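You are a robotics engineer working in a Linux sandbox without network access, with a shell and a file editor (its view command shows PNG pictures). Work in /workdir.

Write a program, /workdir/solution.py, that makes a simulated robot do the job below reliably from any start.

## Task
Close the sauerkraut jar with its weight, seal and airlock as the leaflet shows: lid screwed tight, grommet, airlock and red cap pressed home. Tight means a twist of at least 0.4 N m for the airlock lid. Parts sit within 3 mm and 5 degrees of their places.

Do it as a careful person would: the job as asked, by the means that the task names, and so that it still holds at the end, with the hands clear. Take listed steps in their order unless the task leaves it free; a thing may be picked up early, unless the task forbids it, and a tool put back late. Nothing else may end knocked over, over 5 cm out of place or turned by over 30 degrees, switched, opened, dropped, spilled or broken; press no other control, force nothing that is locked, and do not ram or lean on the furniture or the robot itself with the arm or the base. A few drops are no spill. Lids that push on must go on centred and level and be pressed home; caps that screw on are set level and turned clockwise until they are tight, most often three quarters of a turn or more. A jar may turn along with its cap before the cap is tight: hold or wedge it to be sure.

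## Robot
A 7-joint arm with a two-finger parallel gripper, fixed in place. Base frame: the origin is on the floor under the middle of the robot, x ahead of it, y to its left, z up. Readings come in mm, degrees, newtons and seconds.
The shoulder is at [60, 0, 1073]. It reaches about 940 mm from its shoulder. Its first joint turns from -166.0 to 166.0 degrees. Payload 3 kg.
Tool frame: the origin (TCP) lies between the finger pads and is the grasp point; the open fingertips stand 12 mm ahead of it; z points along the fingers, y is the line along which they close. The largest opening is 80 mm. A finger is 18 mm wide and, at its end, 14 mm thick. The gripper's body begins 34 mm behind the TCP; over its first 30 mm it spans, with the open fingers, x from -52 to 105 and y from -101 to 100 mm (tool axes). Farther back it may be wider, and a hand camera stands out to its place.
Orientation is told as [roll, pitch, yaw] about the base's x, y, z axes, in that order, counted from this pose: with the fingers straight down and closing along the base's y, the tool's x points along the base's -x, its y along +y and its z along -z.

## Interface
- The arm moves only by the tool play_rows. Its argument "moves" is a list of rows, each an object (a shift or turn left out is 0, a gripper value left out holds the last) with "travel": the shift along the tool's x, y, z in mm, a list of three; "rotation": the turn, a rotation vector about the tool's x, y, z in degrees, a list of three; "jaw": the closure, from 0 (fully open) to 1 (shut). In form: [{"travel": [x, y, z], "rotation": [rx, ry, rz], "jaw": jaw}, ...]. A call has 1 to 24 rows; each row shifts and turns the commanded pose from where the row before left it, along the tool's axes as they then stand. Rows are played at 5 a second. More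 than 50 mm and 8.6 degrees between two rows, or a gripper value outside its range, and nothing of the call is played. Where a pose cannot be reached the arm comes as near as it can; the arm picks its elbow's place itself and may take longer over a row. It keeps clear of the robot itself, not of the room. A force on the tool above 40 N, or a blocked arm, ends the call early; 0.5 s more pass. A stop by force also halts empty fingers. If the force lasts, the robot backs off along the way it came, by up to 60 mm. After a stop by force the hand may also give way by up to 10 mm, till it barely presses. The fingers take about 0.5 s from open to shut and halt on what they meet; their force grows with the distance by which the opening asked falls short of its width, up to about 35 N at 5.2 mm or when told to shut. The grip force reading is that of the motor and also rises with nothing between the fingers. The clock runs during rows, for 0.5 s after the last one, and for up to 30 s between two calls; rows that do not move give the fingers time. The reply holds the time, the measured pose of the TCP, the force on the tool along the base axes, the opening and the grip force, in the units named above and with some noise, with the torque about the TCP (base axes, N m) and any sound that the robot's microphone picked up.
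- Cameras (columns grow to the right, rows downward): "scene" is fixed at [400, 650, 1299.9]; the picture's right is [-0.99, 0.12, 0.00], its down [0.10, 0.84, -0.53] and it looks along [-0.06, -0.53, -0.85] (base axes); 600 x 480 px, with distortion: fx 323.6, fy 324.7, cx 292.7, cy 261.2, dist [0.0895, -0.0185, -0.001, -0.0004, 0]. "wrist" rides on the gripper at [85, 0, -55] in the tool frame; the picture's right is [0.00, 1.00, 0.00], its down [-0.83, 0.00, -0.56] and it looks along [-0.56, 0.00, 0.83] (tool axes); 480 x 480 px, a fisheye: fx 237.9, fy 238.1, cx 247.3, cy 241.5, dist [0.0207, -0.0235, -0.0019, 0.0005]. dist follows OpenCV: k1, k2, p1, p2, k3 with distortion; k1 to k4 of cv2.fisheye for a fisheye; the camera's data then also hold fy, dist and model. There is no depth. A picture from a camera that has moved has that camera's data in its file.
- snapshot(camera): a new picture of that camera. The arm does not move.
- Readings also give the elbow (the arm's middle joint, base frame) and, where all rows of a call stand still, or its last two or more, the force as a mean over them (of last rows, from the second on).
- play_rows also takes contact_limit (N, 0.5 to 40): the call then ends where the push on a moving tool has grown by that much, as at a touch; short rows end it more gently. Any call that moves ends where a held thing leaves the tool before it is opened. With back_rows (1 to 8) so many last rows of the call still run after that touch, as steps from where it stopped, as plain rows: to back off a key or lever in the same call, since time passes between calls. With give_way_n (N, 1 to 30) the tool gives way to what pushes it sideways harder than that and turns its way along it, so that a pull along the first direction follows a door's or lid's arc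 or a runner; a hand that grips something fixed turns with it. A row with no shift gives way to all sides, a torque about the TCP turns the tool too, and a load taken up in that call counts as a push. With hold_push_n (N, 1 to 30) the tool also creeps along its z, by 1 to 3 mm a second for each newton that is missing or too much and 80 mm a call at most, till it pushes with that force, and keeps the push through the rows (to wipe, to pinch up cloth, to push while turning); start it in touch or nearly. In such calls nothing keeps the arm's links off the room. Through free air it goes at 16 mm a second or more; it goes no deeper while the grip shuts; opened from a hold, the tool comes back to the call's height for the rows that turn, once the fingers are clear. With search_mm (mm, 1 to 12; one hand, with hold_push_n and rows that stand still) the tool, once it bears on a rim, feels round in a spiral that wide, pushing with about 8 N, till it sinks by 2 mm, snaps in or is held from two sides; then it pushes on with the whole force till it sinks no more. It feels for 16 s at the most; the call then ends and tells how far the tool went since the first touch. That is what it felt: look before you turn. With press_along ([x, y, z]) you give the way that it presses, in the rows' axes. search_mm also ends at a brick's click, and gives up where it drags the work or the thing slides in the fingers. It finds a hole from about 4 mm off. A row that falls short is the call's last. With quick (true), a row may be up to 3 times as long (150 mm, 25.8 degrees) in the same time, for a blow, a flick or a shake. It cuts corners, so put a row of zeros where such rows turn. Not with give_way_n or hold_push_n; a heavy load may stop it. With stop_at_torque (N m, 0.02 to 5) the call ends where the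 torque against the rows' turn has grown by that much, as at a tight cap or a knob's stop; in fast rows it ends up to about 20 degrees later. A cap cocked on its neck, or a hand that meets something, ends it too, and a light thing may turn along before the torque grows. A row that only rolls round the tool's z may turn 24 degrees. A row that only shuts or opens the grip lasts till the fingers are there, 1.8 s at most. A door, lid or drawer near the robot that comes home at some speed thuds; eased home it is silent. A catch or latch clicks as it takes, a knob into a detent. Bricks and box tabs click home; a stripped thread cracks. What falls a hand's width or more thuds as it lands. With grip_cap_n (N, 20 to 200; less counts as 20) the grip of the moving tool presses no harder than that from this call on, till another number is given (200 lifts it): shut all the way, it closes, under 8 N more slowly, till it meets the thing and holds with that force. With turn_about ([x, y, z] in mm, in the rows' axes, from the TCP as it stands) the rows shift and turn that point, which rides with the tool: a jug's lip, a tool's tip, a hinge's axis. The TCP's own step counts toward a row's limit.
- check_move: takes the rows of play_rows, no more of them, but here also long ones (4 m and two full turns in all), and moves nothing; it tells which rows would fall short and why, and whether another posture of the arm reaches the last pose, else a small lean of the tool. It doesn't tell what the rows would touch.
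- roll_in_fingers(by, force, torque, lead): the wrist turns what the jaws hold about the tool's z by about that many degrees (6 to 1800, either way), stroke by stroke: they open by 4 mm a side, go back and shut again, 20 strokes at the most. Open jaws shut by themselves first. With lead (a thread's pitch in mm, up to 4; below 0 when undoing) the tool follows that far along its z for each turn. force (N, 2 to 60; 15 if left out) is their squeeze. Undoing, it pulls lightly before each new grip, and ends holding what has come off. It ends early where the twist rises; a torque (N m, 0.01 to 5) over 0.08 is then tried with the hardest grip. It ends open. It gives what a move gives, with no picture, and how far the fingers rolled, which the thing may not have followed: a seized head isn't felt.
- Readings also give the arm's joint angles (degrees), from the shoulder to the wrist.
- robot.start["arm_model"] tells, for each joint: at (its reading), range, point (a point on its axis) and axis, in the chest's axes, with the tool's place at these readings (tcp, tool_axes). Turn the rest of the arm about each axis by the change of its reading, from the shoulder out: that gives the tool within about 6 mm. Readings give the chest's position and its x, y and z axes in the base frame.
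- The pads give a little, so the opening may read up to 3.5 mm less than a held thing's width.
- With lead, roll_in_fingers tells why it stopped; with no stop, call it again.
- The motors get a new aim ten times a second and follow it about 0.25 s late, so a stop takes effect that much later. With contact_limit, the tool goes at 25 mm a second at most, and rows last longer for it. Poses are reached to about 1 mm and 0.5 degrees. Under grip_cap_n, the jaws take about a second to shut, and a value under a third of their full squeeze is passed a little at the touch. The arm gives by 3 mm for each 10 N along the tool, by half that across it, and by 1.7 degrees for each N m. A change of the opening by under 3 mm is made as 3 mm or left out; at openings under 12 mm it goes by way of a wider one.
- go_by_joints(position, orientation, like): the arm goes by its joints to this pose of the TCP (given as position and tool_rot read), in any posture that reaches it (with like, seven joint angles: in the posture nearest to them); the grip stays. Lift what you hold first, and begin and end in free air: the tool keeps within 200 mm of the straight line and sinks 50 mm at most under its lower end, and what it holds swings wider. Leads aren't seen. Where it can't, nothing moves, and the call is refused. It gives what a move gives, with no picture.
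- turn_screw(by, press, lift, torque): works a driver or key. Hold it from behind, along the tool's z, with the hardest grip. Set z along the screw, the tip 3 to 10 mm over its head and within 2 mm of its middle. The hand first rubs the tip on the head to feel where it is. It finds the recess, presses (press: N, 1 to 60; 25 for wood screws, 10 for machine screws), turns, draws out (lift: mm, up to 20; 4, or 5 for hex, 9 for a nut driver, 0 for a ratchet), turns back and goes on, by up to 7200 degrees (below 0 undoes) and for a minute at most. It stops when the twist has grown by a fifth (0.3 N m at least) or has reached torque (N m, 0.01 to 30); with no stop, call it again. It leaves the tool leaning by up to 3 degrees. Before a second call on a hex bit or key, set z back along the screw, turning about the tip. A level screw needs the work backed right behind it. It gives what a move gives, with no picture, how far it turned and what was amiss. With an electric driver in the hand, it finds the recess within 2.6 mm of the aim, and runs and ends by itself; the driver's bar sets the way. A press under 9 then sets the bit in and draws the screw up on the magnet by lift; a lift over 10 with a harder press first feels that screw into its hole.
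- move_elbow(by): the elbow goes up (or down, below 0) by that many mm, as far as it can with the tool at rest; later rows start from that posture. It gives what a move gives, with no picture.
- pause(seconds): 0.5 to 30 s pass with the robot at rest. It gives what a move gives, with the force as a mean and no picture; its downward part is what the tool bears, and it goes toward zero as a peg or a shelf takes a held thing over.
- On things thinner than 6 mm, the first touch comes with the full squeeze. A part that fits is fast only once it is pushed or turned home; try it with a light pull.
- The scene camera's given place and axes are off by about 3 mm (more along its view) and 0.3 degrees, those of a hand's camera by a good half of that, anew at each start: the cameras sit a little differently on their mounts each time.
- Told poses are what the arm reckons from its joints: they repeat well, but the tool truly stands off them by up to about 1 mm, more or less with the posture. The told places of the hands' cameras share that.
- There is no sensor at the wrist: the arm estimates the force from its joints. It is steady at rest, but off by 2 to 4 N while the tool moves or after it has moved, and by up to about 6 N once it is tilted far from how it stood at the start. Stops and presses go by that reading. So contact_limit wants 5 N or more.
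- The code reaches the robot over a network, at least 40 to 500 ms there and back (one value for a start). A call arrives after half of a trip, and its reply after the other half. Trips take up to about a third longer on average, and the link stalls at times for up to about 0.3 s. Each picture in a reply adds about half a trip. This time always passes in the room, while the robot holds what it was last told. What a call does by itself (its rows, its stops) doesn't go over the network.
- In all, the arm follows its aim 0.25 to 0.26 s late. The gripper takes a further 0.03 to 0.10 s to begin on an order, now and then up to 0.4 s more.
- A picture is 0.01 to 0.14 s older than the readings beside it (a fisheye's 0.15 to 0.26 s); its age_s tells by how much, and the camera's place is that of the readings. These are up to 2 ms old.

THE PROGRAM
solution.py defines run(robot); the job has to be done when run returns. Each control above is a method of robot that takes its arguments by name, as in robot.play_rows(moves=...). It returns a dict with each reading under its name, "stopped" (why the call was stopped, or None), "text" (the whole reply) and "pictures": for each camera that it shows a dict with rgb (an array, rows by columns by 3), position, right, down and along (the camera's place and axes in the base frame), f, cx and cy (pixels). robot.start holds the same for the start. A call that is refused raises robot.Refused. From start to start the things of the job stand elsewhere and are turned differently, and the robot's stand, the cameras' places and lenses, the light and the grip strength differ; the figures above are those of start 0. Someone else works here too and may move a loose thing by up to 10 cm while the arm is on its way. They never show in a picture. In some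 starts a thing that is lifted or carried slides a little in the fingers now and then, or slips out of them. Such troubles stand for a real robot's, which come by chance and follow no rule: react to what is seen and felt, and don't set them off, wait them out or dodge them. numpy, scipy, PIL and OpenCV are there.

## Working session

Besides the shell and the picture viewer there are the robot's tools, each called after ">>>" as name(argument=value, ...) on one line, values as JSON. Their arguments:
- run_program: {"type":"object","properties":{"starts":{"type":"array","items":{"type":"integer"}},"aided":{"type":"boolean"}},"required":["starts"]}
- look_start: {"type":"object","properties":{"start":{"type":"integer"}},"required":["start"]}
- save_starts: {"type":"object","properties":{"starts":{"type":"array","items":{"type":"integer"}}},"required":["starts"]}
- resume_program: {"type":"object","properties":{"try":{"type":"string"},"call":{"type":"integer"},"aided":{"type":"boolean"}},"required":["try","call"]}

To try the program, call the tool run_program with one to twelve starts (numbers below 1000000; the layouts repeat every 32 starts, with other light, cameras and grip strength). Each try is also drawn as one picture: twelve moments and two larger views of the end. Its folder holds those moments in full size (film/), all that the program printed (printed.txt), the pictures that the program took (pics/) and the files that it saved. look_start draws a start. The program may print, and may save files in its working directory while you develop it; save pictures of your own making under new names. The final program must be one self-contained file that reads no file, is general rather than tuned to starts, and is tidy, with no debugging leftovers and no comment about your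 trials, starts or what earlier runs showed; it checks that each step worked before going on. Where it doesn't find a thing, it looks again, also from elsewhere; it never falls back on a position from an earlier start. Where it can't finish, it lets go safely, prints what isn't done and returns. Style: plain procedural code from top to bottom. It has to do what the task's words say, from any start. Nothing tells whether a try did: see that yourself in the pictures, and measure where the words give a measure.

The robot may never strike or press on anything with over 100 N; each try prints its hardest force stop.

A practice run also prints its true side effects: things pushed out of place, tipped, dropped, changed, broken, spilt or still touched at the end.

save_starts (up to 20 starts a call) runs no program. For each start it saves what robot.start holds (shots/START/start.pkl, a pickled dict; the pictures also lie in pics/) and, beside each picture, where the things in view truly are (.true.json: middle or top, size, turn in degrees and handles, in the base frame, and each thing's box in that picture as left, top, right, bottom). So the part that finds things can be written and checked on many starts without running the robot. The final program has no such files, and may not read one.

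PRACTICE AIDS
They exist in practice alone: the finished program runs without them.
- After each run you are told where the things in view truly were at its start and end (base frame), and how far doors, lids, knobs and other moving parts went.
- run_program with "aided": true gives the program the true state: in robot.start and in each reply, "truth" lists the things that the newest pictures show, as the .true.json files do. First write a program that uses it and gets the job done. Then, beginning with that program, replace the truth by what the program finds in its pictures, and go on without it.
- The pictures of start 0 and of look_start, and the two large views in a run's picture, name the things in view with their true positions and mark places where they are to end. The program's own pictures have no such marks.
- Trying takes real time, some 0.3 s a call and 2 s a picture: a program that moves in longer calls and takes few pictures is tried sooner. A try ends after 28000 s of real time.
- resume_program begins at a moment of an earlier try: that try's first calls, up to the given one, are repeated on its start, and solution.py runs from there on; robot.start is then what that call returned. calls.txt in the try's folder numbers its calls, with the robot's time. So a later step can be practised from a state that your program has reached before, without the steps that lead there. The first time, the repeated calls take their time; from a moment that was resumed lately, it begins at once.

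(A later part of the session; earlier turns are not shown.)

>>> run_program(starts=[171,172,173,175,176,178,179,180,181,182,183,184], aided=true)

```text
start 171: the program ran to its end; ended at 753 s after 487 calls; force stops 0; side effects: none; picture: runs/029_start171/film.png
truly, at the start (base frame, mm): glass pickling weight middle [471.0, 450.0, 758.0], turned 31.0 degrees; jar seal middle [737.0, 443.0, 746.0], turned 40.0 degrees; airlock float middle [631.0, 510.0, 765.0], turned -11.0 degrees; airlock lid middle [632.0, 36.0, 758.0], turned 179.0 degrees; rubber grommet middle [819.0, 49.0, 749.0], turned 68.0 degrees; airlock body middle [654.0, 157.0, 757.0], turned 41.0 degrees; airlock cap middle [564.0, 448.0, 746.0], turned -150.0 degrees; sauerkraut jar middle [595.0, 300.0, 832.0], turned -90.0 degrees
truly, at the end (base frame, mm): glass pickling weight middle [595.0, 301.0, 884.0], turned 12.0 degrees; airlock lid middle [595.0, 300.0, 921.0], turned 19.0 degrees; rubber grommet middle [595.0, 300.0, 940.0], turned 113.0 degrees; airlock body middle [595.0, 300.0, 974.0], turned 146.0 degrees; airlock cap middle [595.0, 300.0, 1013.0], turned -149.0 degrees; sauerkraut jar middle [595.0, 300.0, 832.0], turned -95.0 degrees
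The jar is closed

start 172: the program ran to its end; ended at 815 s after 513 calls; force stops 0; side effects: none; picture: runs/029_start172/film.png
truly, at the start (base frame, mm): glass pickling weight middle [596.0, 369.0, 758.0], turned -170.0 degrees; jar seal middle [791.0, 367.0, 746.0], turned -167.0 degrees; airlock float middle [716.0, 108.0, 765.0], turned 86.0 degrees; airlock lid middle [651.0, -135.0, 758.0], turned 143.0 degrees; rubber grommet middle [810.0, 195.0, 749.0], turned -168.0 degrees; airlock body middle [672.0, 249.0, 757.0], turned 153.0 degrees; airlock cap middle [783.0, 86.0, 746.0], turned 80.0 degrees; sauerkraut jar middle [595.0, 50.0, 832.0], turned -90.0 degrees
truly, at the end (base frame, mm): glass pickling weight middle [595.0, 50.0, 884.0], turned 155.0 degrees; airlock lid middle [595.0, 50.0, 921.0], turned -32.0 degrees; rubber grommet middle [595.0, 50.0, 941.0], turned -165.0 degrees; airlock body middle [595.0, 50.0, 974.0], turned 77.0 degrees; airlock cap middle [595.0, 50.0, 1013.0], turned 80.0 degrees; sauerkraut jar middle [595.0, 50.0, 832.0], turned -95.0 degrees
Trouble with the lid: the lid has moved
The jar is closed

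start 173: the program ran to its end; ended at 824 s after 531 calls; force stops 0; side effects: none; picture: runs/029_start173/film.png
truly, at the start (base frame, mm): glass pickling weight middle [592.0, 240.0, 758.0], turned 88.0 degrees; jar seal middle [768.0, 60.0, 746.0], turned 131.0 degrees; airlock float middle [390.0, 134.0, 765.0], turned 67.0 degrees; airlock lid middle [665.0, -94.0, 758.0], turned 83.0 degrees; rubber grommet middle [768.0, 191.0, 749.0], turned -164.0 degrees; airlock body middle [698.0, -221.0, 757.0], turned -26.0 degrees; airlock cap middle [684.0, 283.0, 746.0], turned -114.0 degrees; sauerkraut jar middle [595.0, 50.0, 832.0], turned -90.0 degrees
truly, at the end (base frame, mm): glass pickling weight middle [596.0, 49.0, 884.0], turned 62.0 degrees; airlock lid middle [595.0, 50.0, 921.0], turned -87.0 degrees; rubber grommet middle [595.0, 50.0, 940.0], turned -170.0 degrees; airlock body middle [595.0, 50.0, 974.0], turned -86.0 degrees; airlock cap middle [595.0, 50.0, 1013.0], turned -128.0 degrees; sauerkraut jar middle [595.0, 50.0, 832.0], turned -95.0 degrees
Trouble with the weight: the weight has moved
The jar is closed

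start 175: the program ran to its end; ended at 912 s after 518 calls; force stops 0; side effects: none; picture: runs/029_start175/film.png
truly, at the start (base frame, mm): glass pickling weight middle [700.0, 337.0, 758.0], turned 92.0 degrees; jar seal middle [402.0, 236.0, 746.0], turned 73.0 degrees; airlock float middle [421.0, 466.0, 765.0], turned 166.0 degrees; airlock lid middle [527.0, -13.0, 758.0], turned 98.0 degrees; rubber grommet middle [633.0, 242.0, 749.0], turned 113.0 degrees; airlock body middle [725.0, 176.0, 757.0], turned -77.0 degrees; airlock cap middle [619.0, 354.0, 746.0], turned 4.0 degrees; sauerkraut jar middle [595.0, 150.0, 832.0], turned -90.0 degrees
truly, at the end (base frame, mm): glass pickling weight middle [592.0, 150.0, 884.0], turned 75.0 degrees; airlock lid middle [594.0, 150.0, 921.0], turned 60.0 degrees; rubber grommet middle [594.0, 150.0, 940.0], turned 19.0 degrees; airlock body middle [594.0, 150.0, 974.0], turned -51.0 degrees; airlock cap middle [594.0, 150.0, 1013.0], turned -11.0 degrees; sauerkraut jar middle [594.0, 150.0, 832.0], turned -92.0 degrees
The jar is closed

start 176: the program ran to its end; ended at 832 s after 507 calls; force stops 0; side effects: none; picture: runs/029_start176/film.png
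truly, at the start (base frame, mm): glass pickling weight middle [746.0, 169.0, 758.0], turned -142.0 degrees; jar seal middle [732.0, 295.0, 746.0], turned 164.0 degrees; airlock float middle [829.0, 308.0, 765.0], turned 165.0 degrees; airlock lid middle [591.0, -74.0, 758.0], turned -105.0 degrees; rubber grommet middle [864.0, -23.0, 749.0], turned 175.0 degrees; airlock body middle [790.0, 56.0, 757.0], turned -152.0 degrees; airlock cap middle [587.0, 346.0, 746.0], turned -95.0 degrees; sauerkraut jar middle [595.0, 100.0, 832.0], turned -90.0 degrees
truly, at the end (base frame, mm): glass pickling weight middle [596.0, 101.0, 884.0], turned -161.0 degrees; airlock lid middle [595.0, 100.0, 921.0], turned 80.0 degrees; rubber grommet middle [595.0, 100.0, 940.0], turned -172.0 degrees; airlock body middle [595.0, 100.0, 974.0], turned -46.0 degrees; airlock cap middle [595.0, 100.0, 1013.0], turned -109.0 degrees; sauerkraut jar middle [595.0, 100.0, 832.0], turned -94.0 degrees
Trouble with the weight: the weight has moved
The jar is closed

start 178: the program ran to its end; ended at 796 s after 480 calls; force stops 0; side effects: none; picture: runs/029_start178/film.png
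truly, at the start (base frame, mm): glass pickling weight middle [441.0, 93.0, 758.0], turned 73.0 degrees; jar seal middle [762.0, 302.0, 746.0], turned 95.0 degrees; airlock float middle [570.0, 226.0, 765.0], turned -22.0 degrees; airlock lid middle [816.0, 30.0, 758.0], turned 171.0 degrees; rubber grommet middle [770.0, 172.0, 749.0], turned -23.0 degrees; airlock body middle [689.0, -230.0, 757.0], turned -138.0 degrees; airlock cap middle [799.0, 205.0, 746.0], turned 90.0 degrees; sauerkraut jar middle [645.0, 0.0, 832.0], turned -90.0 degrees
truly, at the end (base frame, mm): glass pickling weight middle [645.0, -1.0, 884.0], turned 113.0 degrees; airlock lid middle [645.0, 0.0, 921.0], turned -34.0 degrees; rubber grommet middle [645.0, 0.0, 940.0], turned -47.0 degrees; airlock body middle [645.0, 0.0, 974.0], turned -80.0 degrees; airlock cap middle [645.0, 0.0, 1013.0], turned 75.0 degrees; sauerkraut jar middle [645.0, 0.0, 832.0], turned -95.0 degrees
The jar is closed

start 179: the program ran to its end; ended at 859 s after 512 calls; force stops 0; side effects: none; picture: runs/029_start179/film.png
truly, at the start (base frame, mm): glass pickling weight middle [559.0, 218.0, 758.0], turned 52.0 degrees; jar seal middle [764.0, 55.0, 746.0], turned -17.0 degrees; airlock float middle [769.0, 256.0, 765.0], turned 38.0 degrees; airlock lid middle [533.0, -171.0, 758.0], turned 26.0 degrees; rubber grommet middle [801.0, 92.0, 750.0], turned 78.0 degrees; airlock body middle [732.0, 159.0, 757.0], turned -23.0 degrees; airlock cap middle [653.0, 301.0, 746.0], turned -121.0 degrees; sauerkraut jar middle [595.0, 50.0, 832.0], turned -90.0 degrees
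truly, at the end (base frame, mm): glass pickling weight middle [595.0, 48.0, 884.0], turned 30.0 degrees; airlock lid middle [595.0, 50.0, 921.0], turned -136.0 degrees; rubber grommet middle [595.0, 50.0, 941.0], turned 72.0 degrees; airlock body middle [595.0, 50.0, 974.0], turned -84.0 degrees; airlock cap middle [595.0, 50.0, 1013.0], turned -140.0 degrees; sauerkraut jar middle [595.0, 50.0, 832.0], turned -94.0 degrees
Trouble with the cap: the cap has moved
The jar is closed

start 180: the program ran to its end; ended at 746 s after 457 calls; force stops 0; side effects: none; picture: runs/029_start180/film.png
truly, at the start (base frame, mm): glass pickling weight middle [588.0, 478.0, 758.0], turned -117.0 degrees; jar seal middle [649.0, 355.0, 746.0], turned 44.0 degrees; airlock float middle [492.0, 372.0, 765.0], turned 58.0 degrees; airlock lid middle [591.0, -43.0, 758.0], turned 130.0 degrees; rubber grommet middle [739.0, 77.0, 749.0], turned -50.0 degrees; airlock body middle [784.0, 243.0, 757.0], turned 41.0 degrees; airlock cap middle [804.0, 335.0, 746.0], turned 67.0 degrees; sauerkraut jar middle [595.0, 150.0, 832.0], turned -90.0 degrees; drying block middle [795.0, -10.0, 752.0], turned -90.0 degrees
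truly, at the end (base frame, mm): glass pickling weight middle [596.0, 149.0, 884.0], turned -149.0 degrees; airlock lid middle [595.0, 150.0, 921.0], turned -43.0 degrees; rubber grommet middle [595.0, 150.0, 941.0], turned -38.0 degrees; airlock body middle [595.0, 150.0, 974.0], turned 90.0 degrees; airlock cap middle [595.0, 150.0, 1013.0], turned 56.0 degrees; sauerkraut jar middle [595.0, 150.0, 832.0], turned -92.0 degrees
The jar is closed

start 181: the program ran to its end; ended at 882 s after 527 calls; force stops 0; side effects: none; picture: runs/029_start181/film.png
truly, at the start (base frame, mm): glass pickling weight middle [449.0, 325.0, 758.0], turned 180.0 degrees; jar seal middle [624.0, 446.0, 746.0], turned 25.0 degrees; airlock float middle [708.0, 198.0, 765.0], turned -23.0 degrees; airlock lid middle [594.0, -12.0, 758.0], turned -123.0 degrees; rubber grommet middle [852.0, 45.0, 749.0], turned 10.0 degrees; airlock body middle [786.0, 241.0, 757.0], turned -131.0 degrees; airlock cap middle [744.0, 327.0, 746.0], turned -101.0 degrees
truly, at the end (base frame, mm): glass pickling weight middle [595.0, 200.0, 884.0], turned 161.0 degrees; airlock lid middle [595.0, 200.0, 921.0], turned 76.0 degrees; rubber grommet middle [595.0, 200.0, 940.0], turned -56.0 degrees; airlock body middle [595.0, 200.0, 974.0], turned -55.0 degrees; airlock cap middle [595.0, 200.0, 1013.0], turned -116.0 degrees; sauerkraut jar middle [595.0, 200.0, 832.0], turned -94.0 degrees
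Trouble with the weight: the weight has moved
The jar is closed

start 182: the program ran to its end; ended at 893 s after 453 calls; force stops 0; side effects: none; picture: runs/029_start182/film.png
truly, at the start (base frame, mm): glass pickling weight middle [557.0, 347.0, 758.0], turned -41.0 degrees; jar seal middle [723.0, 251.0, 746.0], turned 177.0 degrees; airlock float middle [530.0, 267.0, 765.0], turned 92.0 degrees; airlock lid middle [729.0, 109.0, 758.0], turned 1.0 degrees; rubber grommet middle [750.0, 305.0, 749.0], turned 177.0 degrees; airlock body middle [903.0, 19.0, 757.0], turned 50.0 degrees; airlock cap middle [722.0, 415.0, 746.0], turned -130.0 degrees; sauerkraut jar middle [595.0, 150.0, 832.0], turned -90.0 degrees
truly, at the end (base frame, mm): glass pickling weight middle [595.0, 150.0, 884.0], turned -60.0 degrees; airlock lid middle [595.0, 150.0, 921.0], turned -175.0 degrees; rubber grommet middle [595.0, 150.0, 941.0], turned 160.0 degrees; airlock body middle [595.0, 150.0, 974.0], turned -128.0 degrees; airlock cap middle [595.0, 150.0, 1013.0], turned -147.0 degrees; sauerkraut jar middle [595.0, 150.0, 832.0], turned -94.0 degrees
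The jar is closed

start 183: the program ran to its end; ended at 815 s after 485 calls; force stops 0; side effects: none; picture: runs/029_start183/film.png
truly, at the start (base frame, mm): glass pickling weight middle [589.0, 603.0, 758.0], turned 117.0 degrees; jar seal middle [293.0, 605.0, 746.0], turned 87.0 degrees; airlock float middle [390.0, 669.0, 765.0], turned 10.0 degrees; airlock lid middle [638.0, 272.0, 758.0], turned 57.0 degrees; rubber grommet middle [643.0, 548.0, 749.0], turned -152.0 degrees; airlock body middle [632.0, 451.0, 757.0], turned -60.0 degrees; airlock cap middle [232.0, 396.0, 746.0], turned 6.0 degrees; sauerkraut jar middle [491.0, 421.0, 832.0], turned -45.0 degrees
truly, at the end (base frame, mm): glass pickling weight middle [492.0, 420.0, 884.0], turned 113.0 degrees; airlock lid middle [491.0, 421.0, 921.0], turned -118.0 degrees; rubber grommet middle [491.0, 421.0, 940.0], turned -153.0 degrees; airlock body middle [491.0, 421.0, 974.0], turned -58.0 degrees; airlock cap middle [491.0, 421.0, 1013.0], turned -24.0 degrees; sauerkraut jar middle [491.0, 421.0, 832.0], turned -49.0 degrees
The jar is closed

start 184: the program ran to its end; ended at 968 s after 546 calls; force stops 0; side effects: none; picture: runs/029_start184/film.png
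truly, at the start (base frame, mm): glass pickling weight middle [738.0, 353.0, 758.0], turned 55.0 degrees; jar seal middle [524.0, 267.0, 746.0], turned 103.0 degrees; airlock float middle [656.0, 360.0, 765.0], turned 68.0 degrees; airlock lid middle [765.0, 104.0, 758.0], turned 178.0 degrees; rubber grommet middle [660.0, -57.0, 749.0], turned 81.0 degrees; airlock body middle [717.0, -9.0, 757.0], turned 122.0 degrees; airlock cap middle [773.0, 247.0, 746.0], turned -3.0 degrees; sauerkraut jar middle [595.0, 100.0, 832.0], turned -90.0 degrees
truly, at the end (base frame, mm): glass pickling weight middle [595.0, 100.0, 884.0], turned 35.0 degrees; airlock lid middle [595.0, 100.0, 921.0], turned 35.0 degrees; rubber grommet middle [595.0, 100.0, 940.0], turned 78.0 degrees; airlock body middle [595.0, 100.0, 974.0], turned -77.0 degrees; airlock cap middle [595.0, 100.0, 1013.0], turned -18.0 degrees; sauerkraut jar middle [595.0, 100.0, 832.0], turned -94.0 degrees
Trouble with the seal: the fingers missed the seal
The jar is closed
```

```bash
cd /workdir; for d in runs/029_*; do echo == $d $(grep -c ">> shove" $d/log.txt) shoves, twists $(grep twist $d/log.txt | awk '{print $4}'); grep -E "PRINT|END|thud|held.*slide \[ *-?[1-9]" $d/log.txt | grep -v "jar is closed" | cut -c1-220 | uniq | head -24; done
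```

```text
== runs/029_start171 0 shoves, twists 0.00 0.00 0.81
[487 753s] END real 943 cpu 79 snaps 3 weight[ 0  1 884]0 seal[ -1  0 912]0 float[ -1 -4 983]0 lid[ 0  0 921]0 grommet[ 0  0 940]0 body[ 0  0 974]0 cap[  0  0 1013]0
== runs/029_start172 0 shoves, twists 0.00 0.00 0.85
[157 247s] PRINT Trouble with the lid: the lid has moved
[513 815s] END real 990 cpu 95 snaps 3 weight[ 0  0 884]0 seal[ 0  0 912]0 float[ 2 -1 983]0 lid[ 0  0 921]0 grommet[ 0  0 941]0 body[ 0  0 974]0 cap[  0  0 1013]0
== runs/029_start173 0 shoves, twists 0.00 0.00 0.68 0.85
[63 100s] PRINT Trouble with the weight: the weight has moved
[531 824s] END real 995 cpu 94 snaps 3 weight[ 1 -1 884]0 seal[ 0  0 912]0 float[ -1  0 983]0 lid[ 0  0 921]0 grommet[ 0  0 940]0 body[ 0  0 974]0 cap[  0  0 1013]0
== runs/029_start175 0 shoves, twists 0.00 0.00 1.04
[518 912s] END real 1107 cpu 87 snaps 3 weight[ -2  0 884]0 seal[ 0  0 912]0 float[ -3 -2 983]0 lid[ 0  0 921]0 grommet[ 0  0 940]0 body[ 0  0 974]0 cap[  0  0 1013]0
== runs/029_start176 0 shoves, twists 0.00 0.00 1.04
[63 101s] PRINT Trouble with the weight: the weight has moved
[507 831s] END real 983 cpu 94 snaps 3 weight[ 1  1 884]0 seal[ 0  0 912]0 float[ -3  0 983]0 lid[ 0  0 921]0 grommet[ 0  0 940]0 body[ 0  0 974]0 cap[  0  0 1013]0
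== runs/029_start178 0 shoves, twists 0.00 0.00 0.82
[480 796s] END real 968 cpu 80 snaps 3 weight[ 0 -1 884]0 seal[ 1  1 912]0 float[ -3 -1 983]0 lid[ 0  0 921]0 grommet[ 0  0 940]0 body[ 0  0 974]0 cap[  0  0 1013]0
== runs/029_start179 0 shoves, twists 0.00 0.00 0.91
[428 718s] PRINT Trouble with the cap: the cap has moved
[512 859s] END real 1007 cpu 86 snaps 3 weight[ 0 -2 884]0 seal[ 0  1 912]0 float[ 0 -1 983]0 lid[ 0  0 921]0 grommet[ 0  0 941]0 body[ 0  0 974]0 cap[  0  0 1013]0
== runs/029_start180 0 shoves, twists 0.00 0.00 1.12
[457 745s] END real 921 cpu 77 snaps 3 weight[ 1 -1 884]0 seal[ 1 -1 912]0 float[ 0  0 983]0 lid[ 0  0 921]0 grommet[ 0  0 941]0 body[ 0  0 974]0 cap[  0  0 1013]0
== runs/029_start181 0 shoves, twists 0.00 0.38 0.00 0.88
[62 105s] PRINT Trouble with the weight: the weight has moved
[527 882s] END real 1053 cpu 88 snaps 3 weight[ 0  0 884]0 seal[ 0  0 912]0 float[ 0  0 983]0 lid[ 0  0 921]0 grommet[ 0  0 940]0 body[ 0  0 974]0 cap[  0  0 1013]0
== runs/029_start182 0 shoves, twists 0.00 0.00 0.95
[120 229s]  held seal slide [ 1. -0.3 0.8] 0.7deg 7.6 err [ 0.6 -0.3 0.1] tilt 0.8/0
[453 892s] END real 1027 cpu 81 snaps 3 weight[ 0  0 884]0 seal[ 0  0 912]0 float[ 0  0 983]0 lid[ 0  0 921]0 grommet[ 0  0 941]0 body[ 0  0 974]0 cap[  0  0 1013]0
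== runs/029_start183 0 shoves, twists 0.00 0.00 0.85
[73 121s]  held weight slide [-1.7 0.2 0.5] 5.2deg 21.1 err [1.7 0.4 0.8] tilt 5.1/0
[485 815s] END real 977 cpu 84 snaps 3 weight[ 1 -1 884]0 seal[ 1  0 912]0 float[ 0  1 983]0 lid[ 0  0 921]0 grommet[ 0  0 940]0 body[ 0  0 974]0 cap[  0  0 1013]0
== runs/029_start184 0 shoves, twists 0.00 0.00 0.67 0.95
[115 203s] PRINT Trouble with the seal: the fingers missed the seal
[546 968s] END real 1131 cpu 93 snaps 3 weight[ 0  0 884]0 seal[ 0 -1 912]0 float[ 2 -2 983]0 lid[ 0  0 921]0 grommet[ 0  0 940]0 body[ 0  0 974]0 cap[  0  0 1013]0
```

```bash
cd /workdir && grep -B12 -A12 "missed the seal" runs/029_start184/log.txt | cut -c1-200; grep -B3 -A8 "let_go weight" runs/029_start175/log.txt runs/029_start179/log.txt runs/028_start161/log.txt| cut -c1-220
```

```text
[83 145s]  plan 0.8s n=223 cost 14 gap 107 slant 0 joints False [ 16.  5. -6. 125.  1. 51. 70.]
[88 152s]  plan 1.0s n=237 cost 24 gap 107 slant 0 joints False [ 18.  5.  -7. 125.  1.  51. -110.]
[92 160s]  fit see_on_jar weight v18 score 0.72 moved [0.7 0.3 0.9] 1.5deg err [0.1 1.1 0.9] tilt 1.5/0
[92 160s]  fit see_on_jar weight v18 score 0.73 moved [-0. -0. -0.] 0.1deg err [0.1 1.1 0.9] tilt 1.6/0
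[92 160s] >> assemble seal
[94 163s]  plan 1.2s n=235 cost 14 gap 45 slant 0 joints False [ 26.  18.  4. 130.  -2.  32. -118.]
[100 174s]  plan 0.8s n=200 cost 25 gap 36 slant 0 joints False [ 25. 18.  5. 130. -3. 32. 32.]
[104 183s]  found v20 seal 0.86 [523. 268. 747.] err [-0.6 1.4 0.8] tilt 0.0/0
[106 188s]  plan 1.1s n=239 cost 2 gap 44 slant 0 joints False [ 29. 34.  4. 124. -6. 23. 37.]
[106 188s] >> pick seal
[111 196s]  fit pick seal v21 score 0.82 moved [-0.3 0.7 0.2] 0.0deg err [-0.9 2.1 1. ] tilt 0.0/0
[113 200s]  shut 0.0 32.6
[115 203s] PRINT Trouble with the seal: the fingers missed the seal
[115 203s] >> back_off seal
[118 208s]  plan 1.0s n=227 cost 14 gap 69 slant 0 joints False [ 24. 18.  6. 130. -3. 32. 63.]
[124 217s]  plan 0.8s n=204 cost 27 gap 29 slant 0 joints False [ 26. 18.  4. 130. -3. 32. -58.]
[128 226s]  found v23 seal 0.79 [605. 315. 746.] err [-0.9 0.8 0.4] tilt 0.0/0
[131 232s]  plan 0.9s n=234 cost 14 gap 45 slant 0 joints False [ 27. 30.  3. 109. -2. 40. -58.]
[137 242s]  plan 1.3s n=206 cost 25 gap 95 slant 0 joints False [ 37. 31. -7. 109.  5. 40. 86.]
[141 251s]  found v25 seal 0.79 [605. 315. 747.] err [-0.8 1.  1. ] tilt 0.0/0
[143 257s]  plan 1.0s n=205 cost 4 gap 29 slant 0 joints False [ 32. 40.  1. 111. -1. 29. -26.]
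[143 257s] >> pick seal
[148 267s]  fit pick seal v26 score 0.88 moved [-0.8 -0.3 0.1] 0.0deg err [-1.6 0.7 1.1] tilt 0.0/0
[150 271s]  shut 8.0 41.8
[151 273s] >> put_on seal
runs/029_start175/log.txt-[74 124s]  fit see_held weight v16 score 0.77 moved [ 1. -1. -3.] 0.3deg err [ 2.1 -1.5 -1.8] tilt 0.4/0
runs/029_start175/log.txt-[74 124s]  held weight slide [0. 0. 0.] 0.0deg 21.3 err [ 0.9 -0.5 0.8] tilt 0.1/0
runs/029_start175/log.txt-[79 136s]  . [595.3 152.3 902.6] F [-0.6 0.6 0.4] Tz -0.01 21.3 [ 0  2 884] 0  STOP row 8: the force on the tool changed by as much as was aske
runs/029_start175/log.txt:[79 136s] >> let_go weight foot [ 0.6  0.9 127.2] err [ 1. -0.3 1.2] tilt 0.3/0 true [ 0  2 884]
runs/029_start175/log.txt-[84 142s]  plan 1.1s n=232 cost 14 gap 107 slant 0 joints False [ 18.  6. -2. 122.  0. 51. 46.]
runs/029_start175/log.txt-[89 149s]  plan 0.8s n=231 cost 24 gap 107 slant 0 joints False [ 17.  6.  -1. 122.  0.  51. -134.]
runs/029_start175/log.txt-[91 157s]  SHORT [595.5 150.9 995. ] [594.5, 150.5, 1099.0] [73.2, 98.8, -126.1, 107.0, 88.0, 126.8, 118.6]
runs/029_start175/log.txt-[95 166s]  fit see_on_jar weight v18 score 0.69 moved [0.8 1.6 0.9] 1.3deg err [1.7 0.6 0.9] tilt 1.3/0
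runs/029_start175/log.txt-[95 166s]  fit see_on_jar weight v18 score 0.70 moved [-0.1 -0.1 0. ] 0.2deg err [1.7 0.5 0.9] tilt 1.5/0
runs/029_start175/log.txt-[96 168s]  plan 0.0s n=0
runs/029_start175/log.txt-[96 168s]  plan 1.6s n=237 cost 16 gap 11 slant 6 joints False [ 21. 14. -6. 130.  5. 31. -12.]
runs/029_start175/log.txt-[96 168s] >> pick weight
--
runs/029_start175/log.txt-[108 190s]  plan 0.3s n=82 cost 3 gap 20 slant 7 joints False [ 22. 13. -6. 131.  5. 29. -12.]
runs/029_start175/log.txt-[112 193s]  fit see_held weight v21 score 0.66 moved [1.1 0.5 0.7] 1.1deg err [1.9 1.4 1.7] tilt 1.1/2
runs/029_start175/log.txt-[112 193s]  held weight slide [-0.3 -0.  6.5] 1.5deg 21.3 err [ 2.  1.4 -4.9] tilt 1.5/2
runs/029_start175/log.txt:[117 205s] >> let_go weight foot [ -0.6 -0.3 121.1] err [ 2.  1.7 -5.9] tilt 0.2/1 true [ -2 -1 885]
runs/029_start175/log.txt-[122 212s]  plan 0.8s n=241 cost 14 gap 107 slant 0 joints False [ 21.  6. -5. 122.  1. 51. -15.]
runs/029_start175/log.txt-[127 218s]  plan 0.8s n=224 cost 24 gap 107 slant 0 joints False [ 19.  6.  -4. 122.  1.  51. -165.]
runs/029_start175/log.txt-[131 226s]  fit see_on_jar weight v23 score 0.71 moved [-1.5 -1.4 1.3] 3.2deg err [2. 0.8 1.3] tilt 3.2/0
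runs/029_start175/log.txt-[131 226s]  fit see_on_jar weight v23 score 0.71 moved [ 0. -0. -0.] 0.3deg err [2.1 0.8 1.3] tilt 3.5/0
runs/029_start175/log.txt-[131 226s] >> assemble seal
runs/029_start175/log.txt-[133 228s]  plan 0.8s n=206 cost 17 gap 75 slant 0 joints False [ 27.  3.  8. 153.  -1.  23. -175.]
runs/029_start175/log.txt-[139 238s]  plan 1.3s n=177 cost 27 gap 54 slant 0 joints False [ 5.  4. 29. 153. -5. 23. -22.]
runs/029_start175/log.txt-[143 247s]  found v25 seal 0.93 [402. 237. 747.] err [0.3 0.7 1. ] tilt 0.0/0
--
runs/029_start179/log.txt-[74 121s]  fit see_held weight v16 score 0.74 moved [-1.9 1.9 -5.7] 3.3deg err [-1.3 1.2 -0.7] tilt 3.2/0
runs/029_start179/log.txt-[74 121s]  held weight slide [-0.7 -0.2 3.4] 0.8deg 21.1 err [-0.5 0.5 1.3] tilt 0.9/0
runs/029_start179/log.txt-[79 132s]  . [594.6 48.8 907.3] F [-2.6 0.4 0.2] Tz 0.22 21.1 [ 0 -2 884] 0  STOP row 7: the force on the tool changed by as much as was aske
runs/029_start179/log.txt:[79 132s] >> let_go weight foot [ -0.  -1. 127.3] err [-0.6 1.1 1.3] tilt 0.1/0 true [ 0 -2 884]
runs/029_start179/log.txt-[84 139s]  plan 1.0s n=241 cost 14 gap 107 slant 0 joints False [ -13.  4.  18. 126.  -1.  50. -114.]
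runs/029_start179/log.txt-[89 145s]  plan 0.8s n=223 cost 25 gap 107 slant 0 joints False [-16.  4. 21. 126. -2. 50. 37.]
runs/029_start179/log.txt-[93 153s]  fit see_on_jar weight v18 score 0.73 moved [-0.2 -0.8 0.7] 2.8deg err [-1.5 1.9 0.7] tilt 2.8/0
runs/029_start179/log.txt-[93 153s]  fit see_on_jar weight v18 score 0.73 moved [-0. -0. -0.] 0.2deg err [-1.5 1.9 0.6] tilt 3.0/0
runs/029_start179/log.txt-[93 153s] >> assemble seal
runs/029_start179/log.txt-[95 155s]  plan 1.1s n=244 cost 16 gap 28 slant 0 joints False [ -7. 43. 14. 89. -13. 50. 42.]
runs/029_start179/log.txt-[101 165s]  plan 1.2s n=180 cost 28 gap 59 slant 0 joints False [ -25.  50.  38.  87. -35.  55. -127.]
runs/029_start179/log.txt-[105 175s]  found v20 seal 0.79 [763. 56. 747.] err [-0.8 0.6 0.9] tilt 0.0/0
--
runs/028_start161/log.txt-[74 113s]  fit see_held weight v16 score 0.76 moved [ 2.4 -0. -1.9] 0.6deg err [ 2.4 -0.7 -0.7] tilt 0.9/0
runs/028_start161/log.txt-[74 113s]  held weight slide [0. 0. 0.] 0.0deg 21.0 err [ 0.3 -0.2 0.8] tilt 0.1/0
runs/028_start161/log.txt-[79 124s]  . [693.8 -0.8 903.5] F [-0.2 -1.9 0.6] Tz 0.11 21.0 [ -1  0 884] 0  STOP row 10: the force on the tool changed by as much as was ask
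runs/028_start161/log.txt:[79 124s] >> let_go weight foot [ -1.2 -0.2 127.1] err [-0.4 -0.8 1.1] tilt 0.2/0 true [ -1  0 884]
runs/028_start161/log.txt-[84 129s]  plan 1.3s n=235 cost 14 gap 107 slant 0 joints False [ -7. 19.  8. 104. -3. 56.  2.]
runs/028_start161/log.txt-[89 135s]  plan 1.3s n=216 cost 24 gap 107 slant 0 joints False [ -19.  20.  21. 104.  -8.  57. -145.]
runs/028_start161/log.txt-[93 143s]  fit see_on_jar weight v18 score 0.72 moved [-1.7 0.  1.8] 0.8deg err [-0.6 -0.7 1.8] tilt 0.8/0
runs/028_start161/log.txt-[93 143s]  fit see_on_jar weight v18 score 0.71 moved [-0.1 0.  0.1] 0.4deg err [-0.8 -0.6 1.9] tilt 0.4/0
runs/028_start161/log.txt-[93 143s] >> assemble seal
runs/028_start161/log.txt-[95 145s]  plan 1.3s n=222 cost 15 gap 99 slant 0 joints False [ 4. 28. 25. 118. -18. 38. -80.]
runs/028_start161/log.txt-[101 155s]  plan 1.5s n=204 cost 24 gap 108 slant 0 joints False [ 8. 27. 20. 118. -15. 37. 68.]
runs/028_start161/log.txt-[105 164s]  found v20 seal 0.87 [581. 276. 747.] err [-0.3 -0.  1.3] tilt 0.0/0
```

```bash
cd /workdir && for d in runs/027_* runs/028_* runs/029_*; do echo == $d; grep -E "let_go float|held float|see_on_jar float|END" $d/log.txt | sed 's/END.*float/END float/; s/lid\[.*//' | cut -c1-150 | awk 'NR!=3'; done 2>/dev/null | head -130
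```

```text
== runs/027_start134
[591 952s]  fit see_held float v83 score 0.83 moved [ 1. -0.6 -1.1] 1.7deg err [-0.3 0.3 -0.8] tilt 1.7/0
[598 962s]  fit see_held float v84 score 0.77 moved [ 0.5 -0.5 -1. ] 1.3deg err [-0.1 -0.1 -1.2] tilt 1.2/0
[603 972s] >> let_go float foot [ -0.3  0.6 235. ] err [-0.2 0.4 0. ] tilt 0.3/0 true [  0  0 1000]
[616 989s]  fit see_on_jar float's top v86 score 0.86 moved [-0.1 -0.2 -0.5] 0.0deg 
[616 989s]  fit see_on_jar float's top v86 score 0.86 moved [-0. 0. 0.] 0.0deg 
[684 1092s] END float[ 0  0 983]0 
== runs/027_start135
[424 804s]  fit see_held float v59 score 0.94 moved [ 0.6 0. -0.5] 0.3deg err [1.1 0.1 0.1] tilt 0.3/0
[431 815s]  fit see_held float v60 score 0.94 moved [ 0. -0.  0.1] 0.8deg err [ 0.4 -0.5 -0.2] tilt 0.7/0
[436 827s] >> let_go float foot [ 0.2  0.3 236.2] err [ 0.8 -0.4 0.2] tilt 0.1/0 true [  0  0 1001]
[449 848s]  fit see_on_jar float's top v62 score 0.90 moved [0.1 0.4 0.5] 0.0deg 
[449 848s]  fit see_on_jar float's top v62 score 0.91 moved [-0. 0. 0.] 0.0deg 
[518 973s] END float[ 0  0 983]0 
== runs/027_start142
[383 617s]  fit see_held float v54 score 0.59 moved [ 1.2 -0.3 -0.7] 2.1deg err [-0.9 0.2 -0. ] tilt 2.1/1
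[390 626s]  fit see_held float v55 score 0.60 moved [ 1.  0. -0.9] 1.8deg err [-0.7 0.1 -0.5] tilt 1.7/1
[395 636s] >> let_go float foot [ -0.5  0.3 235.2] err [-0.5 -0.1 0.2] tilt 0.1/1 true [  0  1 1000]
[408 652s]  fit see_on_jar float's top v57 score 0.73 moved [-0.3 0.8 -0.1] 0.0deg 
[408 652s]  fit see_on_jar float's top v57 score 0.73 moved [0. 0. 0.] 0.0deg 
[476 752s] END float[ 0  1 983]0 
== runs/027_start145
[393 681s]  fit see_held float v54 score 0.54 moved [ 1.4 -0. -0.6] 2.5deg err [ 0.4 0.4 -0.3] tilt 2.5/0
[400 692s]  fit see_held float v55 score 0.56 moved [ 0.8 0. -0.8] 1.7deg err [ 0.1 0.6 -0.8] tilt 1.5/1
[405 702s] >> let_go float foot [ 0.4  0.3 235.9] err [-0.4 0.6 -0.1] tilt 0.2/1 true [  1  0 1001]
[418 721s]  fit see_on_jar float's top v57 score 0.85 moved [ 1. -1.6 0.2] 0.0deg 
[418 721s]  fit see_on_jar float's top v57 score 0.85 moved [-0. 0. -0.] 0.0deg 
[485 829s] END float[ 1 -2 983]0 
== runs/027_start157
[433 802s]  fit see_held float v59 score 0.91 moved [ 0.8 -0.8 -1.1] 1.4deg err [ 0.4 -0.4 -0.5] tilt 1.4/0
[440 813s]  fit see_held float v60 score 0.90 moved [ 0.7 -0.4 -1.2] 0.9deg err [ 0.7 -0.8 -0.8] tilt 1.2/0
[445 824s] >> let_go float foot [ 0.6  0.4 235.5] err [ 0.3 -0.9 0.5] tilt 0.5/0 true [  0  1 1000]
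[458 844s]  fit see_on_jar float's top v62 score 0.87 moved [ 0.5 0.2 -0.4] 0.0deg 
[458 844s]  fit see_on_jar float's top v62 score 0.87 moved [0. 0. 0.] 0.0deg 
[526 955s] END float[ 0  0 983]0 
== runs/027_start160
[477 783s]  fit see_held float v67 score 0.83 moved [-1.2 0.3 -1. ] 1.4deg err [-0.2 -0. -0.8] tilt 1.4/0
[484 792s]  fit see_held float v68 score 0.94 moved [-0.1 0.1 -0.6] 0.6deg err [-0.5 -0.8 -0.3] tilt 0.3/0
[489 802s] >> let_go float foot [ 0.4  0.1 235. ] err [ 0.4 -0.8 1. ] tilt 0.4/1 true [ 0  0 999]
[502 818s]  fit see_on_jar float's top v70 score 0.89 moved [ 0.1 0. -0.3] 0.0deg 
[502 818s]  fit see_on_jar float's top v70 score 0.89 moved [-0. 0. -0.] 0.0deg 
[570 916s] END float[ 0  0 983]0 
== runs/028_start161
[384 605s]  fit see_held float v54 score 0.93 moved [ 0.8 -0.5 -0.7] 0.6deg err [ 0.4 -1.1 -0.3] tilt 0.6/0
[391 614s]  fit see_held float v55 score 0.78 moved [ 0.4 -0.8 -0.9] 1.2deg err [-0.3 -0.2 -0.2] tilt 1.2/0
[396 624s] >> let_go float foot [ 0.  -0.3 235.6] err [-0.4 0.5 0.6] tilt 0.1/0 true [  0  -1 1000]
[409 639s]  fit see_on_jar float's top v57 score 0.82 moved [ 0.1 -0.5 0.1] 0.0deg 
[409 639s]  fit see_on_jar float's top v57 score 0.82 moved [-0. -0. -0.] 0.0deg 
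[478 742s] END float[ -1  0 983]0 
== runs/028_start162
[414 835s] END float[-100 -109 765]0 
== runs/028_start163
[317 613s] END float[131 -43 765]0 
== runs/028_start164
[390 658s]  fit see_held float v54 score 0.65 moved [ 0.8 0.2 -0.5] 1.0deg err [ 1. -0.4 0.5] tilt 1.0/0
[397 668s]  fit see_held float v55 score 0.54 moved [ 0.8 0. -1.4] 1.4deg err [ 0.7 0.2 -0.5] tilt 1.4/1
[402 679s] >> let_go float foot [ 0.2 -0.1 235.3] err [ 0.5 -0.8 0.3] tilt 0.3/1 true [  0  0 1000]
[415 696s]  fit see_on_jar float's top v57 score 0.87 moved [0.3 0.1 0.1] 0.0deg 
[415 696s]  fit see_on_jar float's top v57 score 0.88 moved [ 0. 0. -0.] 0.0deg 
[482 800s] END float[ 0  0 983]0 
== runs/028_start165
[419 681s]  fit see_held float v58 score 0.86 moved [-0.8 0.8 -1.6] 1.2deg err [-0.3 0.3 -1.1] tilt 1.2/0
[426 690s]  fit see_held float v59 score 0.94 moved [-0.3 0.5 -3.6] 0.1deg err [ 0.1 0.3 -1.1] tilt 0.2/0
[431 700s] >> let_go float foot [ -0.1 -0.5 235.7] err [ 0.3 -0.8 2.7] tilt 0.1/0 true [ 0  0 998]
[444 716s]  fit see_on_jar float's top v61 score 0.85 moved [-0.3 -1.4 -0.7] 0.0deg 
[444 716s]  fit see_on_jar float's top v61 score 0.85 moved [ 0. -0. 0.] 0.0deg 
[513 820s] END float[ 0 -2 983]0 
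== runs/028_start168
[439 811s]  fit see_held float v59 score 0.97 moved [-0.6 0. -0.9] 0.3deg err [-0. -0.1 -0.5] tilt 0.3/0
[446 822s]  fit see_held float v60 score 0.91 moved [ 0.1 -0.1 -0.8] 0.9deg err [-0.8 -0.2 -0.1] tilt 0.9/0
[451 833s] >> let_go float foot [ 0.4  0.7 235.5] err [-0.5 0.4 0.5] tilt 0.0/0 true [  1  0 1000]
[464 853s]  fit see_on_jar float's top v62 score 0.89 moved [ 0.5 0.5 -0.1] 0.0deg 
[464 853s]  fit see_on_jar float's top v62 score 0.89 moved [-0. 0. 0.] 0.0deg 
[532 968s] END float[ 1  0 983]0 
== runs/028_start169
[388 644s]  fit see_held float v52 score 0.96 moved [-0.8 -1.4 -0.9] 1.8deg err [-0.5 -0.2 -0.8] tilt 1.8/0
[395 657s]  fit see_held float v53 score 0.81 moved [0.6 1.1 0. ] 1.2deg err [-0.1 0.1 0.1] tilt 0.9/0
[400 668s] >> let_go float foot [ 0.2 -1.7 234.2] err [-0.4 -0.1 0.2] tilt 0.2/0 true [ 0 -1 999]
[413 687s]  fit see_on_jar float's top v55 score 0.77 moved [-0.2 -1.1 -0. ] 0.0deg 
[413 687s]  fit see_on_jar float's top v55 score 0.76 moved [-0. 0. -0.] 0.0deg 
[481 799s] END float[ 0 -1 983]0 
== runs/028_start170
[410 653s]  fit see_held float v57 score 0.95 moved [ 0.6 -0. -1.2] 0.2deg err [ 1.1 -0.2 -0.6] tilt 0.2/0
[417 662s]  fit see_held float v58 score 0.92 moved [ 0.5 -0.1 -1.1] 0.2deg err [ 0.6 0.6 -1. ] tilt 0.4/0
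[422 672s] >> let_go float foot [ 0.6 -0.1 235.2] err [ 0.2 -0.1 0.2] tilt 0.1/0 true [  0  0 1000]
[435 690s]  fit see_on_jar float's top v60 score 0.90 moved [ 0.6 0.1 -0. ] 0.0deg 
[435 690s]  fit see_on_jar float's top v60 score 0.90 moved [0. 0. 0.] 0.0deg 
[504 799s] END float[ 0  0 983]0 
== runs/029_start171
[390 602s]  fit see_held float v54 score 0.69 moved [ 1.3 0. -1.1] 1.7deg err [ 0.3 -0.3 -0.4] tilt 1.7/0
[397 610s]  fit see_held float v55 score 0.73 moved [ 1. -0.3 -0.4] 1.1deg err [ 0.  0.1 -0.2] tilt 1.3/1
[402 620s] >> let_go float foot [ -0.1  0. 236.1] err [-0.5 0.1 0.1] tilt 0.2/1 true [  0  0 1001]
[417 647s]  fit see_on_jar float's top v57 score 0.73 moved [-0.9 -3.4 0.2] 0.0deg 
[417 647s]  fit see_on_jar float's top v57 score 0.73 moved [ 0. -0. 0.] 0.0deg 
[487 753s] END float[ -1 -4 983]0 
== runs/029_start172
[422 682s]  fit see_held float v59 score 0.89 moved [ 0.3 1.1 -1.7] 1.8deg err [-0.  0.5 -1.2] tilt 1.8/0
[429 691s]  fit see_held float v60 score 0.86 moved [ 0.  0.1 -2.2] 0.1deg err [-0.2 1.1 -1.7] tilt 0.2/0
[434 701s] >> let_go float foot [ 0.6  0.1 235.8] err [0.3 0.1 0.8] tilt 0.3/0 true [  0  0 1000]
[447 717s]  fit see_on_jar float's top v62 score 0.86 moved [ 2.3 -0.2 -0.6] 0.0deg 
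[447 717s]  fit see_on_jar float's top v62 score 0.86 moved [ 0. -0. 0.] 0.0deg 
[513 815s] END float[ 2 -1 983]0 
== runs/029_start173
[438 681s]  fit see_held float v59 score 0.81 moved [-1. -0.3 -0.7] 1.0deg err [-0.5 0.4 -0.7] tilt 1.0/0
[445 692s]  fit see_held float v60 score 0.95 moved [-0.3 0.6 -1. ] 0.1deg err [ 0.1 0.4 -1.1] tilt 0.1/0
[450 701s] >> let_go float foot [ -0.6  0.2 235.8] err [ 0.6 0.5 -0.2] tilt 0.1/0 true [ -1  0 1001]
[463 719s]  fit see_on_jar float's top v62 score 0.87 moved [-0.3 0.4 0. ] 0.0deg 
[463 719s]  fit see_on_jar float's top v62 score 0.87 moved [-0. -0. 0.] 0.0deg 
[531 824s] END float[ -1  0 983]0 
== runs/029_start175
[423 754s]  fit see_held float v59 score 0.74 moved [ 0.8 0. -0.4] 1.3deg err [0.7 1.6 0.4] tilt 1.3/0
[430 765s]  fit see_held float v60 score 0.63 moved [ 0.4 -0.4 -0.3] 1.5deg err [-0.1 0.6 0. ] tilt 1.8/0
[435 775s] >> let_go float foot [ 0.6 -0. 236. ] err [ 0.2 0.3 -0. ] tilt 0.3/0 true [  1  0 1001]
[448 794s]  fit see_on_jar float's top v62 score 0.68 moved [-2.9 -1.5 0.4] 0.0deg 
[448 794s]  fit see_on_jar float's top v62 score 0.67 moved [0. 0. 0.] 0.0deg 
[518 912s] END float[ -3 -2 983]0 
== runs/029_start176
[414 685s]  fit see_held float v59 score 0.63 moved [ 1.  0.3 -0.8] 1.1deg err [0.5 0.2 0.2] tilt 1.1/0
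[421 697s]  fit see_held float v60 score 0.62 moved [ 0.9 -0. -1.1] 0.7deg err [ 0.1 0. -0.4] tilt 0.9/0
[426 707s] >> let_go float foot [ -0.4  0.4 234.9] err [0.3 0.4 0.9] tilt 0.1/0 true [ -1  0 999]
[439 724s]  fit see_on_jar float's top v62 score 0.65 moved [-2.  0. -0.1] 0.0deg 
[439 724s]  fit see_on_jar float's top v62 score 0.64 moved [-0.  0.  0.1] 0.0deg 
[507 831s] END float[ -3  0 983]0 
== runs/029_start178
[388 645s]  fit see_held float v54 score 0.78 moved [ 1. -0. -0.7] 1.1deg err [-0.1 0.4 -0.4] tilt 1.1/0
[395 655s]  fit see_held float v55 score 0.88 moved [ 0. -0. -0.2] 0.7deg err [ 0.1 0.4 -0.2] tilt 0.9/1
[400 666s] >> let_go float foot [ 0.2  0.2 235.1] err [-0.2 0.8 0.1] tilt 0.3/0 true [  1  0 1000]
[413 684s]  fit see_on_jar float's top v57 score 0.67 moved [-2. -1.1 -1.1] 0.0deg 
[413 684s]  fit see_on_jar float's top v57 score 0.67 moved [ 0. -0. -0.1] 0.0deg 
[480 796s] END float[ -3 -1 983]0 
```

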